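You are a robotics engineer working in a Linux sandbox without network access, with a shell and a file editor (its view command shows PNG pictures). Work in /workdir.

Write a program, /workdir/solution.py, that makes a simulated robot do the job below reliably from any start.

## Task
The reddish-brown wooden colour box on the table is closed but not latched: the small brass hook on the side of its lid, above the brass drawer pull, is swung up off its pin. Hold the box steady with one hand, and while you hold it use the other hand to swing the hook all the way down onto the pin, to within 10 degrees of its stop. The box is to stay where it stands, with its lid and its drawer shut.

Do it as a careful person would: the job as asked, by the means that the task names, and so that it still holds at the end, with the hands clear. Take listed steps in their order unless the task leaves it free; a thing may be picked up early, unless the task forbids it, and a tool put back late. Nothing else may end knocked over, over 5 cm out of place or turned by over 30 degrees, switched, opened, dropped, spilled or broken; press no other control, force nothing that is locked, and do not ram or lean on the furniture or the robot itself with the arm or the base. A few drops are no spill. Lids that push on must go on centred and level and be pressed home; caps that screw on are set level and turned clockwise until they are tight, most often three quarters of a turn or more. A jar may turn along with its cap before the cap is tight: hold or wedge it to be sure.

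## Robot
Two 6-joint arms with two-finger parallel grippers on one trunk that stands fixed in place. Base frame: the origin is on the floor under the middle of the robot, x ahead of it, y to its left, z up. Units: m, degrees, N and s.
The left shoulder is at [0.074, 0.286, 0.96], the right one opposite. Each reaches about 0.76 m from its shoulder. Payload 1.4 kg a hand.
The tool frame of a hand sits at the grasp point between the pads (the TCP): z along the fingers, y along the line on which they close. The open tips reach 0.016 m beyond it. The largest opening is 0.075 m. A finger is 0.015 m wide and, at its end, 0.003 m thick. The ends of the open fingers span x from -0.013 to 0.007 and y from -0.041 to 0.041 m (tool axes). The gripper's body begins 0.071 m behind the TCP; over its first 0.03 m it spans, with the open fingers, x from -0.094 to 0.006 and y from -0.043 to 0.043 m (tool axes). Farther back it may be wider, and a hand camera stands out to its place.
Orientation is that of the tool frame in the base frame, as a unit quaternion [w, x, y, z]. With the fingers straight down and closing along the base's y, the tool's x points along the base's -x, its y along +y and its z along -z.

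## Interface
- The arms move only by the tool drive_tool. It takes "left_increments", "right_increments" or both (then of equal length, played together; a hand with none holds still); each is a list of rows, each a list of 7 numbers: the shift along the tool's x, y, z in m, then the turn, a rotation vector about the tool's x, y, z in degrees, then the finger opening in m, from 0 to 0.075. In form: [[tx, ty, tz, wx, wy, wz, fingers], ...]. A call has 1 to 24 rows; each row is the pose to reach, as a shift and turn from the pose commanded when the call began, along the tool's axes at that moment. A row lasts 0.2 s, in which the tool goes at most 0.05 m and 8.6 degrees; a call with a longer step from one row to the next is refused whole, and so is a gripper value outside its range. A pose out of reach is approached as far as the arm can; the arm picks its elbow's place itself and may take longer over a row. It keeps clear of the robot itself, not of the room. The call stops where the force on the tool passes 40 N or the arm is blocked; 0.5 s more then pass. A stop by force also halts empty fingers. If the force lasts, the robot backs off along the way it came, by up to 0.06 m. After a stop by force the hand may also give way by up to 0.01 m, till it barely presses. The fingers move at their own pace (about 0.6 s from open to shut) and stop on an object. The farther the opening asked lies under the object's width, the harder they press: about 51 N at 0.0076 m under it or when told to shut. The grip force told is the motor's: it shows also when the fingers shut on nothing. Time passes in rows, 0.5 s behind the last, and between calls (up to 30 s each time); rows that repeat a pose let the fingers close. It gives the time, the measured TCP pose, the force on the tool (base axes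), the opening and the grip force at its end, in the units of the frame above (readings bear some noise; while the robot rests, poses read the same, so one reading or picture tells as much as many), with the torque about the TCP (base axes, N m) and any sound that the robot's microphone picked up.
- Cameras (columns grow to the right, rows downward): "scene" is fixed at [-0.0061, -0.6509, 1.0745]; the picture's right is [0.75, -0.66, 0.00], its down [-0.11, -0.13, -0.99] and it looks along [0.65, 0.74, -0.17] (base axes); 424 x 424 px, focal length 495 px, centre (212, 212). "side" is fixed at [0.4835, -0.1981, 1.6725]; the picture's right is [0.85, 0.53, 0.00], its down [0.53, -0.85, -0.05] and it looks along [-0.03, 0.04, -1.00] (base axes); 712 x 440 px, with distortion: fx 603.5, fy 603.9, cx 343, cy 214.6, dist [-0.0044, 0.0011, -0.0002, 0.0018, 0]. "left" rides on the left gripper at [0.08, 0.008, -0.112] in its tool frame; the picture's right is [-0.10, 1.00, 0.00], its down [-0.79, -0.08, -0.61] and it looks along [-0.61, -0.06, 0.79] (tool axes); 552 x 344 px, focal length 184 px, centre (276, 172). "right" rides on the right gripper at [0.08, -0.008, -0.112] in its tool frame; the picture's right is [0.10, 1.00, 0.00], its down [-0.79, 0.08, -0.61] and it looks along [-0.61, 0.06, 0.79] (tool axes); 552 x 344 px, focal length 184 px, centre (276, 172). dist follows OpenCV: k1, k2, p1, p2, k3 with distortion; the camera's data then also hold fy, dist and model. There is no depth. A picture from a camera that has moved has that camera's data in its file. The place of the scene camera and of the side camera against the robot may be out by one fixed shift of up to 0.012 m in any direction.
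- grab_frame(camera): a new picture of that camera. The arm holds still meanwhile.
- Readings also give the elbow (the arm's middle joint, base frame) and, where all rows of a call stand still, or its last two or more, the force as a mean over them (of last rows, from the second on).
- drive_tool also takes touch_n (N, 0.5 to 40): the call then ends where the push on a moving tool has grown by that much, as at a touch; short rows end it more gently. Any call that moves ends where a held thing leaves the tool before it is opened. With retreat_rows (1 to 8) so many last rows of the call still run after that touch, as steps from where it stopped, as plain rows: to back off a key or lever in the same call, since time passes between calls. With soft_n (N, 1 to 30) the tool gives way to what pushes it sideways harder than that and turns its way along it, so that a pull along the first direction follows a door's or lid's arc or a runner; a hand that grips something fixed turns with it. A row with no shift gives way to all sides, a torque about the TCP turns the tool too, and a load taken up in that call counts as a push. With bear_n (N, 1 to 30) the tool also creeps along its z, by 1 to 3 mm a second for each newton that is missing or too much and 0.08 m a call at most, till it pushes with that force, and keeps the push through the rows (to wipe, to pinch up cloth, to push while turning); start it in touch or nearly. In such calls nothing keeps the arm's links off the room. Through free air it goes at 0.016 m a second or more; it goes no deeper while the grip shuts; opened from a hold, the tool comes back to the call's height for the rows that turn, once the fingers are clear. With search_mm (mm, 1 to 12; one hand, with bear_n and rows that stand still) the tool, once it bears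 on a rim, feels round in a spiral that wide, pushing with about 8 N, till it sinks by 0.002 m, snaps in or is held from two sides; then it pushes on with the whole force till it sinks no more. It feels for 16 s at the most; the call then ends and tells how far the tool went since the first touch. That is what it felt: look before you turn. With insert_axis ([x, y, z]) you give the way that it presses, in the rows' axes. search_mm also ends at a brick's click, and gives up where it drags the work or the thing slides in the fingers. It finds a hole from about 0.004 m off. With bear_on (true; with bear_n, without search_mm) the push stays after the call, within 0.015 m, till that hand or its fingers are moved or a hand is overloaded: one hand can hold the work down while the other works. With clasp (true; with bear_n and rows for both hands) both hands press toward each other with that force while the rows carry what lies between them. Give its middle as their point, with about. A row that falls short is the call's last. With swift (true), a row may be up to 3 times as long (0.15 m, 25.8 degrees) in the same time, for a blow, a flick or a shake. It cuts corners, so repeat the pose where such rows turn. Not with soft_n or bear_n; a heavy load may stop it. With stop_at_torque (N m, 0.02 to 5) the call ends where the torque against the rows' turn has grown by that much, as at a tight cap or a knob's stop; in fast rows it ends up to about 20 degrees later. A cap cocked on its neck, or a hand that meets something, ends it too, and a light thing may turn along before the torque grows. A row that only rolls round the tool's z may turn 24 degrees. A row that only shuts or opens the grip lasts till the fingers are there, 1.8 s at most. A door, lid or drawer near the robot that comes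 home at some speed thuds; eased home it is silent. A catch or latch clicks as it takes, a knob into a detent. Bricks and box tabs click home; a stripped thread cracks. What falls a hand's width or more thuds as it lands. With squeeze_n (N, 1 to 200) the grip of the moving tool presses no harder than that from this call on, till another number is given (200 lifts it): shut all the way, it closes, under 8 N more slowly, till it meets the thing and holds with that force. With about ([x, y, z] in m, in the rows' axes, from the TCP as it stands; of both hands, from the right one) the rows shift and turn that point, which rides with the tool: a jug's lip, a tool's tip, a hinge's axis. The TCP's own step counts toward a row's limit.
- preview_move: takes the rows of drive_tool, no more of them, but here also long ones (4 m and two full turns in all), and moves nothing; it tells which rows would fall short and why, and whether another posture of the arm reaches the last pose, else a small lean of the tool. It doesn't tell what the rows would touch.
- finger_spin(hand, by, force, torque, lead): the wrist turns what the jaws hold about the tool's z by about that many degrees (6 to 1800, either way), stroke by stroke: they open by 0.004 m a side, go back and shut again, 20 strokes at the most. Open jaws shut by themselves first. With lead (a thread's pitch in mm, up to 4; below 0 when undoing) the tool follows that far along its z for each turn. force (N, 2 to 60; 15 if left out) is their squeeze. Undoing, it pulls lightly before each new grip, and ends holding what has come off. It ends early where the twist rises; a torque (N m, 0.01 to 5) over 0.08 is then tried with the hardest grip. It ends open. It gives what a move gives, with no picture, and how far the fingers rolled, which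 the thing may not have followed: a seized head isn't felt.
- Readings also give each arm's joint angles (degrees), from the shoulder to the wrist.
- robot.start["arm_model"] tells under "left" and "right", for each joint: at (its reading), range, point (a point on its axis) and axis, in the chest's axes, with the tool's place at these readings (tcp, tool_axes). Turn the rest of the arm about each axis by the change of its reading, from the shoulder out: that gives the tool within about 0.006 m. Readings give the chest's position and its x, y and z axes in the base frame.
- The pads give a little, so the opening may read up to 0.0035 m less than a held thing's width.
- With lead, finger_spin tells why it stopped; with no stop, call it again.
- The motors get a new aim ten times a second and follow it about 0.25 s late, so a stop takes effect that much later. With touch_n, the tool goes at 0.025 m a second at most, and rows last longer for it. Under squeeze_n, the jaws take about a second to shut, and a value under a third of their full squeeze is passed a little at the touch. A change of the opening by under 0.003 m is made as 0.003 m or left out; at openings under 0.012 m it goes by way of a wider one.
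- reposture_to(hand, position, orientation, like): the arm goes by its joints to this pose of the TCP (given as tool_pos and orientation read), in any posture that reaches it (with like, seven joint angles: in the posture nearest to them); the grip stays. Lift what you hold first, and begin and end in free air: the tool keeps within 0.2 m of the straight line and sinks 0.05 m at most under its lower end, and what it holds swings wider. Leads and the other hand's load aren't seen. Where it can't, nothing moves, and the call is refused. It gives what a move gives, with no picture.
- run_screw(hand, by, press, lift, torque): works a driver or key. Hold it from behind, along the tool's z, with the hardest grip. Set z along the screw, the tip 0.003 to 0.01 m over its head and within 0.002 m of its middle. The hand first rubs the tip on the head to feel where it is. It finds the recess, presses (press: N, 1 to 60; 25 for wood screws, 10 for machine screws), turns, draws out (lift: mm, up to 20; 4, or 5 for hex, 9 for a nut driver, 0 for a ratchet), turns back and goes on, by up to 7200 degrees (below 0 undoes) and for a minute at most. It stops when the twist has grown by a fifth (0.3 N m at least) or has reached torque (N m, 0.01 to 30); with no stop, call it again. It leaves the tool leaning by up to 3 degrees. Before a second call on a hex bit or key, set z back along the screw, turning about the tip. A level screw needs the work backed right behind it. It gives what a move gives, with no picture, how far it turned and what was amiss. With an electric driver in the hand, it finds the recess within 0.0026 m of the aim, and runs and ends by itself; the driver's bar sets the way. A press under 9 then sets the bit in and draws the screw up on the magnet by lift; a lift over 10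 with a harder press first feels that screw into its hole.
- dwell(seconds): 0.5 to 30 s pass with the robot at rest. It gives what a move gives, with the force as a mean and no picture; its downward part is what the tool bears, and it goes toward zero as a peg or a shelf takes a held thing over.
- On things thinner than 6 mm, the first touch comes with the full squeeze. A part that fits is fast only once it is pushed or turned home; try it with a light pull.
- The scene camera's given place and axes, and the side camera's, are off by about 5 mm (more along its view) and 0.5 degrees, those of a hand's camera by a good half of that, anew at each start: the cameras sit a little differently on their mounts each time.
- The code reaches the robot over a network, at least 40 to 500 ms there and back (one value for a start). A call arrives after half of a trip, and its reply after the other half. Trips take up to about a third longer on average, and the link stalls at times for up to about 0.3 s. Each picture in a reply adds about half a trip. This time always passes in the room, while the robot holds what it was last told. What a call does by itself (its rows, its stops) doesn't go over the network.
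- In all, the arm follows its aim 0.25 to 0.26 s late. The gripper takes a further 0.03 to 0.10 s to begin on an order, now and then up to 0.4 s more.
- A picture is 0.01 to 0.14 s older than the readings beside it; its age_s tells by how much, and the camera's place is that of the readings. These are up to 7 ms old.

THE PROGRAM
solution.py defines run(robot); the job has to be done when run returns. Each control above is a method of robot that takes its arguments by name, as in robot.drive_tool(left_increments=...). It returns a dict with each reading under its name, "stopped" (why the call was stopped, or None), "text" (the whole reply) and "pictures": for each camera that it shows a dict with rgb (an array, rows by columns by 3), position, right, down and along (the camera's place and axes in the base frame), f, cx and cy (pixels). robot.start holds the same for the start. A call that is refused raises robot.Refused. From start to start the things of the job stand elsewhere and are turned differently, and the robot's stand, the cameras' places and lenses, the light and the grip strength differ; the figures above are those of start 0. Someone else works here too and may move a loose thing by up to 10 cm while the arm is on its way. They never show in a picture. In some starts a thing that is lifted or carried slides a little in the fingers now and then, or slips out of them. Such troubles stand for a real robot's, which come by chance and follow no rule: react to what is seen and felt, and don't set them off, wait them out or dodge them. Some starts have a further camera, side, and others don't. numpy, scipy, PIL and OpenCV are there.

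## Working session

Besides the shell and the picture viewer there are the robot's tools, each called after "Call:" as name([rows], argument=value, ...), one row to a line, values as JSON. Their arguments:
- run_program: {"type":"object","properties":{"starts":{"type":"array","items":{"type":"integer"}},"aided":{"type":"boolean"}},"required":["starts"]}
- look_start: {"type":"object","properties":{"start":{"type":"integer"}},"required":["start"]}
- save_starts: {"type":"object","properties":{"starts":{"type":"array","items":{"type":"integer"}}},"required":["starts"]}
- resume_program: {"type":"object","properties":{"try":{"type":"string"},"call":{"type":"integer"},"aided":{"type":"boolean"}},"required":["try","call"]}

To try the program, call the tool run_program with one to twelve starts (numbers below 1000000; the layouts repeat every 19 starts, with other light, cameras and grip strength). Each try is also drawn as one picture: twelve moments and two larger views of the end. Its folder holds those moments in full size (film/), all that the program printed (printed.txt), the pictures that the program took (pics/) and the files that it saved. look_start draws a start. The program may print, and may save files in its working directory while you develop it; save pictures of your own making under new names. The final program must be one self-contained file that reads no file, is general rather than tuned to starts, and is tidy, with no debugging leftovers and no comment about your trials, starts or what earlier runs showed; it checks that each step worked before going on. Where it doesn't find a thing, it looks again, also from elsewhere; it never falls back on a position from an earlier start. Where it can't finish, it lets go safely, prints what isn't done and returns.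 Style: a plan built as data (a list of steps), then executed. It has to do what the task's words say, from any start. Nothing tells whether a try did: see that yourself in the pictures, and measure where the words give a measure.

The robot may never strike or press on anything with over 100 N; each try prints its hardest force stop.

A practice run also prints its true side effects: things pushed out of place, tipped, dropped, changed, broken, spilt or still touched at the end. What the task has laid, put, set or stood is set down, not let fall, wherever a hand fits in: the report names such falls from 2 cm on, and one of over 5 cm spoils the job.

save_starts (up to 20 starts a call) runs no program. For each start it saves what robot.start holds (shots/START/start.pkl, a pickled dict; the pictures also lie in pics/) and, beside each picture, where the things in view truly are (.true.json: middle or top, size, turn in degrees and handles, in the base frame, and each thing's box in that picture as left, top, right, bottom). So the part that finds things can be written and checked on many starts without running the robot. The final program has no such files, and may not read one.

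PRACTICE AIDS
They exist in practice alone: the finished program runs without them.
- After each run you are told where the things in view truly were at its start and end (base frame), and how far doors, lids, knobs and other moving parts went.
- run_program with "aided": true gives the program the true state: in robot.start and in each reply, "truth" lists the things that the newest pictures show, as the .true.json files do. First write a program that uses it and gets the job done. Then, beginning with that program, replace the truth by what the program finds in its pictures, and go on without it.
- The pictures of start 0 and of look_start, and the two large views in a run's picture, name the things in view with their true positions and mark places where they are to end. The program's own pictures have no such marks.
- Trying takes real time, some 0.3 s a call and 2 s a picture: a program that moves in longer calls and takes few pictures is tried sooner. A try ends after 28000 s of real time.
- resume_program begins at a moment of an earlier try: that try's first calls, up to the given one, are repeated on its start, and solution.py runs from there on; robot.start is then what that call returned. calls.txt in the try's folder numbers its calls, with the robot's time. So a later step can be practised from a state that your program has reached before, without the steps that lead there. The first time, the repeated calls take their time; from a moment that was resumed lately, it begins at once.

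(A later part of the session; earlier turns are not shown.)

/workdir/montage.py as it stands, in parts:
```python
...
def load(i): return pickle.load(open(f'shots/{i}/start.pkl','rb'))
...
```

```bash
cd /workdir; cat src/dev.py src/x_base.py src/x_collect.py; cat up.py grid.py plot.py m2.py
```

```text
import pickle,time
class Rec:
    """records every call"""
    def __init__(s,robot):
        s._r=robot; s.start=robot.start; s.Refused=robot.Refused; s.log=[('start',{},robot.start)]
    def __getattr__(s,n):
        def f(**kw):
            r=getattr(s._r,n)(**kw); s.log.append((n,kw,r)); return r
        return f
    def save(s): pickle.dump(s.log,open('log.pkl','wb'))
def true_box(start):
    T={t['name']:t for t in start['truth']}
    b=T['mahogany colour box']; yaw=b['yaw']
    c=np.array(b['centre'])+turn(Z,yaw)@[0,0.002,0]; c[2]=0.76
    return frame(turn(Z,yaw),c)
def orient(roll, lean, tilt):
    return turn(-Y, tilt) @ turn(X, lean) @ np.array([[0, 1, 0], [1, 0, 0], [0, 0, -1.]]) @ turn(Z, roll)
DEPTHS=np.r_[np.arange(16,-10,-2.),np.arange(-10,-68,-4.)]*MM
BODY=grid((-94,-44,7),(-43,0,43),(-67,-90))*MM
def work_cands():
    G=grid(range(-180,180,15),(2,10,20,28,36,45,55),range(-50,71,10)); R=orient(*G.T); out=[]
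    for op,side in ((0,0),(OPEN,-1),(OPEN,1)):
        f=[finger_points(s,op,DEPTHS) for s in ((side,-side) if side else (1,-1))]
        tips=f[0][:4] if op else np.vstack([f[0][:4],f[1][:4]])
        P=place(frame(R),tips); c=P[np.arange(len(P)),P[...,1].argmax(1)]
        T=frame(R,np.array([0.002,FACE,0.041])-c)
        own=place(T,np.vstack([f[0],BODY] if op else f+[BODY]))
        ok=(box_distance(own).min(1)>-0.0004)&(own[...,2].min(1)>0.02)
        w=place(T,WRIST_BALLS[:,:3]); ok&=((np.minimum(box_distance(w),w[...,2]-0.012)-WRIST_BALLS[:,3]).min(1)>0.006)
        if op:
            o=place(T,f[1]); ok&=(box_distance(o).min(1)>0.006)&(o[...,2].min(1)>0.02)
        out+=[(op,side,g,t) for g,t in zip(G[ok],T[ok])]
    return out
class Mover:
    verbose=False
    def __init__(s,robot):
        s.r=robot; s.last=robot.start; s.K={h:Kinematics(robot.start,h) for h in HANDS}; s.op={h:OPEN for h in HANDS}
    def pose(s,h):
        w,x,y,z=s.last[h+'_orientation']; return frame(Rotation.from_quat([x,y,z,w]).as_matrix(),s.last[h+'_tool_pos'])
    def q(s,h): return np.array(s.last[h+'_joint angles'])[Kinematics.JOINTS]
    def drive(s,h,poses,**kw):
        d=difference(s.pose(h),np.array(poses))
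        rows=[[float(v) for v in (*r[:3],*np.degrees(r[3:]),s.op[h])] for r in d]
        s.last=s.r.drive_tool(**{h+'_increments':rows},**kw)
        e=difference(s.pose(h),poses[-1])
        if s.verbose: print('  drive',h,len(rows),'err',np.round((s.pose(h)[:3,3]-poses[-1][:3,3])*1e3,1),np.round(np.degrees(e[3:]),1),'F',s.last[h+'_force'],s.last['stopped'],[l for l in s.last['text'].split('\n') if not l.startswith(('left','right','chest','time'))])
    def joint_move(s,h,T):
        K=s.K[h]; q0=K.inverse(s.pose(h))[0]; q1=K.inverse(T)[0]
        for n in range(2,60):
            P=K.forward(np.linspace(q0,q1,n+1))[0]; d=difference(P[:-1],P[1:])
            if np.linalg.norm(d[:,:3],axis=1).max()<0.04 and np.linalg.norm(d[:,3:],axis=1).max()<np.radians(7): break
        for k in range(1,n+1,24): s.drive(h,P[k:k+24])
    def line(s,h,T,step=0.02,**kw):
        A=s.pose(h); d=difference(A,T); n=int(max(1,np.ceil(np.linalg.norm(d[:3])/step),np.ceil(np.degrees(np.linalg.norm(d[3:]))/6)))
        s.drive(h,A@nudge(np.outer(np.arange(1,n+1)/n,d)),**kw)
def view_poses(target,dists,azs,els,pitches=(12,22),sides=(0,),rolls=range(-150,181,30)):
    G=grid(dists,azs,els,pitches,sides,rolls); d,az,el,pi,si,ro=G.T
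    Rray=turn(Z,az+180)@turn(Y,90+el)@turn(Z,ro)
    R=Rray@turn(Y,pi)@turn(X,si); cam=target-Rray[...,2]*d[:,None]
    return G,frame(R,cam-R@np.array([0.08,0,-0.112]))
def run(robot):
    R=Rec(robot)
    try: main(R)
    finally: R.save()
def orient(roll, lean, tilt):
    return turn(-Y, tilt) @ turn(X, lean) @ np.array([[0, 1, 0], [1, 0, 0], [0, 0, -1.]]) @ turn(Z, roll)
DEPTHS=np.r_[np.arange(16,-10,-2.),np.arange(-10,-68,-4.)]*MM
BODY=grid((-94,-44,7),(-43,0,43),(-67,-90))*MM
def work_cands():
    G=grid(range(-180,180,15),(2,10,20,28,36,45,55),range(-50,71,10)); R=orient(*G.T); out=[]
    for op,side in ((0,0),(OPEN,-1),(OPEN,1)):
        f=[finger_points(s,op,DEPTHS) for s in ((side,-side) if side else (1,-1))]
        tips=f[0][:4] if op else np.vstack([f[0][:4],f[1][:4]])
        P=place(frame(R),tips); c=P[np.arange(len(P)),P[...,1].argmax(1)]
        T=frame(R,np.array([0.002,FACE,0.041])-c)
        own=place(T,np.vstack([f[0],BODY] if op else f+[BODY]))
        ok=(box_distance(own).min(1)>-0.0004)&(own[...,2].min(1)>0.02)
        w=place(T,WRIST_BALLS[:,:3]); ok&=((np.minimum(box_distance(w),w[...,2]-0.012)-WRIST_BALLS[:,3]).min(1)>0.006)
        if op:
            o=place(T,f[1]); ok&=(box_distance(o).min(1)>0.006)&(o[...,2].min(1)>0.02)
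        out+=[(op,side,g,t) for g,t in zip(G[ok],T[ok])]
    return out
class Mover:
    def __init__(s,robot):
        s.r=robot; s.last=robot.start; s.K={h:Kinematics(robot.start,h) for h in HANDS}; s.op={h:OPEN for h in HANDS}
    def pose(s,h):
        w,x,y,z=s.last[h+'_orientation']; return frame(Rotation.from_quat([x,y,z,w]).as_matrix(),s.last[h+'_tool_pos'])
    def q(s,h): return np.array(s.last[h+'_joint angles'])[Kinematics.JOINTS]
    def drive(s,h,poses,**kw):
        d=difference(s.pose(h),np.array(poses))
        rows=[[float(v) for v in (*r[:3],*np.degrees(r[3:]),s.op[h])] for r in d]
        s.last=s.r.drive_tool(**{h+'_increments':rows},**kw)
        e=difference(s.pose(h),poses[-1])
        print('  drive',h,len(rows),'err',np.round((s.pose(h)[:3,3]-poses[-1][:3,3])*1e3,1),np.round(np.degrees(e[3:]),1),'F',s.last[h+'_force'],s.last['stopped'],[l for l in s.last['text'].split('\n') if not l.startswith(('left','right','chest','time'))])
    def joint_move(s,h,T):
        K=s.K[h]; q0=K.inverse(s.pose(h))[0]; q1=K.inverse(T)[0]
        for n in range(2,60):
            P=K.forward(np.linspace(q0,q1,n+1))[0]; d=difference(P[:-1],P[1:])
            if np.linalg.norm(d[:,:3],axis=1).max()<0.04 and np.linalg.norm(d[:,3:],axis=1).max()<np.radians(7): break
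        for k in range(1,n+1,24): s.drive(h,P[k:k+24])
    def line(s,h,T,step=0.02,**kw):
        A=s.pose(h); d=difference(A,T); n=int(max(1,np.ceil(np.linalg.norm(d[:3])/step),np.ceil(np.degrees(np.linalg.norm(d[3:]))/6)))
        s.drive(h,A@nudge(np.outer(np.arange(1,n+1)/n,d)),**kw)
def view_poses(target,dists,azs,els,pitches=(12,22),sides=(0,),rolls=range(-150,181,30)):
    G=grid(dists,azs,els,pitches,sides,rolls); d,az,el,pi,si,ro=G.T
    Rray=turn(Z,az+180)@turn(Y,90+el)@turn(Z,ro)
    R=Rray@turn(Y,pi)@turn(X,si); cam=target-Rray[...,2]*d[:,None]
    return G,frame(R,cam-R@np.array([0.08,0,-0.112]))
def main(robot):
    box=true_box(robot.start); M=Mover(robot)
    for h,sg in (('left',-1),('right',1)):
        G,T=view_poses(box[:3,3]+[0,0,0.04],(0.3,),180+sg*np.array([30,40,50]),(35,45),rolls=(-30,0,30))
        q,sp,re=M.K[h].inverse(T); sc=np.where((sp>8)&(re>0.01),-abs(G[:,1]-180-sg*40)-abs(G[:,2]-35)-abs(G[:,5]),-1e9); k=sc.argmax()
        print(h,G[k],sc[k],q[k].round()); M.joint_move(h,T[k]); robot.grab_frame(camera=h)
    C=work_cands(); Ts=np.array([c[3] for c in C]); G=np.array([c[2] for c in C]); op=np.array([c[0] for c in C]); best=[]
    for h in HANDS:
        sp=re=np.inf
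        for d in ([0.004,0,0],[-0.004,0,0.032],[-0.004,-0.008,0.04]):
            q,a,b=M.K[h].inverse(box@shifted(Ts,d)); sp=np.minimum(sp,a); re=np.minimum(re,b)
        sc=np.where((sp>5)&(re>0.005),np.minimum(sp,20)+np.minimum(re*1e3,30)-20*(op>0)-abs(abs(G[:,0])-90)/5-abs(G[:,1]-40)/3-abs(G[:,2]-10)/5,-1e9)
        k=sc.argmax(); best.append((sc[k],h,k))
    sc,h,k=max(best); print('work',h,sc,C[k][:3]); K=M.K[h]
    other=M.K['left' if h=='right' else 'right'].balls(M.q('left' if h=='right' else 'right'),OPEN)
    Gv,Tv=view_poses(np.array([0,FACE,0.055]),(0.12,0.15,0.18,0.22),range(-160,-19,10),(15,30,45,60),(10,25),(-35,0,35))
    q,sp,re=K.inverse(box@Tv); ok=np.flatnonzero((sp>5)&(re>0.01)); B=K.balls(q[ok],OPEN)
    ok=ok[(room_gap(B,box)>0.02)&(ball_gap(B,other)>0.02)]
    sc=-np.sin(np.radians(Gv[ok,1]))*np.cos(np.radians(Gv[ok,2]))/Gv[ok,0]-abs(Gv[ok,4])/35*0.5; kv=ok[sc.argmax()]; print('view',Gv[kv],q[kv].round())
    def lifted(T):
        for dz in (0.08,0.06,0.04,0.02,0):
            U=shifted(T,[0,0,dz]); _,a,b=K.inverse(U)
            if a>1 and b>0.002: return U
        return T
    M.joint_move(h,lifted(box@Tv[kv])); M.line(h,box@Tv[kv]); robot.grab_frame(camera=h); M.line(h,lifted(box@Tv[kv]))
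    W=lambda d: box@shifted(Ts[k],d)
    M.joint_move(h,lifted(W([-0.004,-0.012,0.04]))); robot.grab_frame(camera=h)
    M.op[h]=C[k][0]
    for d in ([-0.004,-0.012,0.07],[-0.004,-0.012,0.04]):
        M.line(h,W(d)); robot.grab_frame(camera=h)
    robot.grab_frame(camera='scene')
def run(robot):
    R=Rec(robot)
    try: main(R)
    finally: R.save()
import sys,cv2,numpy as np
# usage: up.py out scale x0 y0 x1 y1 cols files...
out=sys.argv[1]; sc=float(sys.argv[2]); x0,y0,x1,y1,n=map(int,sys.argv[3:8])
ims=[cv2.resize(cv2.imread(f)[y0:y1,x0:x1],None,fx=sc,fy=sc,interpolation=cv2.INTER_CUBIC) for f in sys.argv[8:]]
while len(ims)%n: ims.append(ims[0]*0)
cv2.imwrite(out,np.vstack([np.hstack(ims[j:j+n]) for j in range(0,len(ims),n)]))
import sys,cv2,numpy as np
def crop(f,x0,y0,x1,y1,sc,step=10):
    im=cv2.imread(f) if isinstance(f,str) else f
    c=cv2.resize(im[y0:y1,x0:x1],None,fx=sc,fy=sc,interpolation=cv2.INTER_CUBIC)
    for x in range(-(-x0//step)*step,x1,step):
        X=int((x-x0+.5)*sc); cv2.line(c,(X,0),(X,6),(255,255,255),1); cv2.putText(c,str(x),(X-12,18),0,0.38,(255,255,255),1)
        for y in range(-(-y0//step)*step,y1,step): cv2.circle(c,(X,int((y-y0+.5)*sc)),1,(255,255,0),-1)
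    for y in range(-(-y0//step)*step,y1,step):
        Y=int((y-y0+.5)*sc); cv2.putText(c,str(y),(0,Y+4),0,0.38,(255,255,255),1)
    return c
import numpy as np,cv2
COL=[(0,0,220),(0,150,0),(220,0,0),(0,150,200),(200,0,200),(150,150,0),(0,0,0)]
def panel(series,title='',w=800,h=220,x=None,dots=True):
    im=np.full((h,w,3),255,np.uint8); A=np.concatenate([np.ravel(s) for s in series]); lo,hi=np.nanmin(A),np.nanmax(A); m=(hi-lo)*.08+1e-9; lo-=m;hi+=m
    Y=lambda v:int(h-1-(v-lo)/(hi-lo)*(h-1))
    st=10**np.floor(np.log10((hi-lo)/2)); st*= (2 if (hi-lo)/st>10 else 1)
    for v in np.arange(np.ceil(lo/st)*st,hi,st): cv2.line(im,(35,Y(v)),(w,Y(v)),(225,225,225) if abs(v)>1e-9 else (150,150,150)); cv2.putText(im,'%g'%round(v,3),(0,Y(v)+4),0,.4,(0,0,0))
    for k,s in enumerate(series):
        xs=np.arange(len(s)) if x is None else np.array(x); P=[(int(40+(a-xs.min())/(np.ptp(xs)+1e-9)*(w-50)),Y(v)) for a,v in zip(xs,s)]
        cv2.polylines(im,[np.array(P)],False,COL[k%7],1,cv2.LINE_AA)
        if dots:
            for p in P: cv2.circle(im,p,2,COL[k%7],-1)
    cv2.putText(im,title,(45,14),0,.5,(0,0,0)); cv2.rectangle(im,(0,0),(w-1,h-1),(0,0,0)); return im
import pickle,numpy as np,cv2
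rows=[]
for i in (0,3,4,7,10,11,12,14):
    L=pickle.load(open(f'runs/005_start{i}/log.pkl','rb'))
    P=[list(r['pictures'].values())[0]['rgb'] for n,kw,r in L if n=='grab_frame' and kw['camera']!='scene']
    P=[P[k] if k<len(P) else P[0]*0 for k in (0,1,2,3,5)]
    rows.append(np.hstack([cv2.resize(p,None,fx=0.62,fy=0.62,interpolation=cv2.INTER_AREA) for p in P]))
cv2.imwrite('dbg/a.png',np.vstack(rows)[:,:,::-1])
```

```bash
cd /workdir; python m2.py; python - <<'E'
import pickle,numpy as np,cv2
rows=[]
ims=[];ims2=[]
for i in range(19):
    s=pickle.load(open(f'shots/{i}/start.pkl','rb'))
    P=s['pictures']
    ims.append(cv2.resize(P['scene']['rgb'],(300,300),interpolation=cv2.INTER_AREA))
    ims2.append(cv2.resize(P['side']['rgb'],(300,186),interpolation=cv2.INTER_AREA))
    if i==0: print({k:(v if k!='rgb' else v.shape) for k,v in P['side'].items()}); print({k:(v if k!='rgb' else v.shape) for k,v in P['left'].items()})
ims.append(ims[0]*0); ims2.append(ims2[0]*0)
cv2.imwrite('dbg/b.png',np.vstack([np.hstack(ims[j:j+5]) for j in range(0,20,5)])[:,:,::-1])
cv2.imwrite('dbg/c.png',np.vstack([np.hstack(ims2[j:j+5]) for j in range(0,20,5)])[:,:,::-1])
print(pickle.load(open('truth.pkl','rb')))
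E
```

```text
{'position': array([ 0.4835, -0.1981,  1.6725]), 'right': array([0.8503, 0.5263, 0.    ]), 'down': array([ 0.5256, -0.8491, -0.0529]), 'along': array([-0.0278,  0.045 , -0.9986]), 'f': 603.5, 'cx': 343.0, 'cy': 214.6, 'fy': 603.9, 'dist': array([-0.0044,  0.0011, -0.0002,  0.0018,  0.    ]), 'model': 'radial', 'age_s': 0.043, 'rgb': (440, 712, 3)}
{'position': array([0.1891, 0.0445, 1.0889]), 'right': array([0.1029, 0.9947, 0.0057]), 'down': array([ 0.7841, -0.0847,  0.6147]), 'along': array([ 0.6119, -0.0588, -0.7887]), 'f': 183.8, 'cx': 276.0, 'cy': 172.0, 'age_s': 0.034, 'rgb': (344, 552, 3)}
{0: (np.float64(0.5738), np.float64(-0.1379), 0.76, np.float64(-51.8)), 1: (np.float64(0.7145), np.float64(-0.0666), 0.76, np.float64(-47.0)), 2: (np.float64(0.6147), np.float64(0.0807), 0.76, np.float64(-45.0)), 3: (np.float64(0.652), np.float64(0.0557), 0.76, np.float64(30.0)), 4: (np.float64(0.6449), np.float64(-0.1201), 0.76, np.float64(-22.1)), 5: (np.float64(0.718), np.float64(-0.0592), 0.76, np.float64(-95.0)), 6: (np.float64(0.5949), np.float64(-0.164), 0.76, np.float64(-58.8)), 7: (np.float64(0.6442), np.float64(-0.0439), 0.76, np.float64(55.6)), 8: (np.float64(0.677), np.float64(-0.114), 0.76, np.float64(-89.2)), 9: (np.float64(0.631), np.float64(-0.0812), 0.76, np.float64(-99.9)), 10: (np.float64(0.6101), np.float64(0.099), 0.76, np.float64(-3.7)), 11: (np.float64(0.538), np.float64(-0.0863), 0.76, np.float64(79.8)), 12: (np.float64(0.6238), np.float64(-0.022), 0.76, np.float64(9.1)), 13: (np.float64(0.5901), np.float64(-0.0652), 0.76, np.float64(-34.9)), 14: (np.float64(0.5698), np.float64(0.063), 0.76, np.float64(169.3)), 15: (np.float64(0.6089), np.float64(-0.0691), 0.76, np.float64(-67.0)), 16: (np.float64(0.6369), np.float64(0.0781), 0.76, np.float64(-112.2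)), 17: (np.float64(0.5888), np.float64(-0.2209), 0.76, np.float64(-52.2)), 18: (np.float64(0.6319), np.float64(-0.1009), 0.76, np.float64(-113.0))}
```

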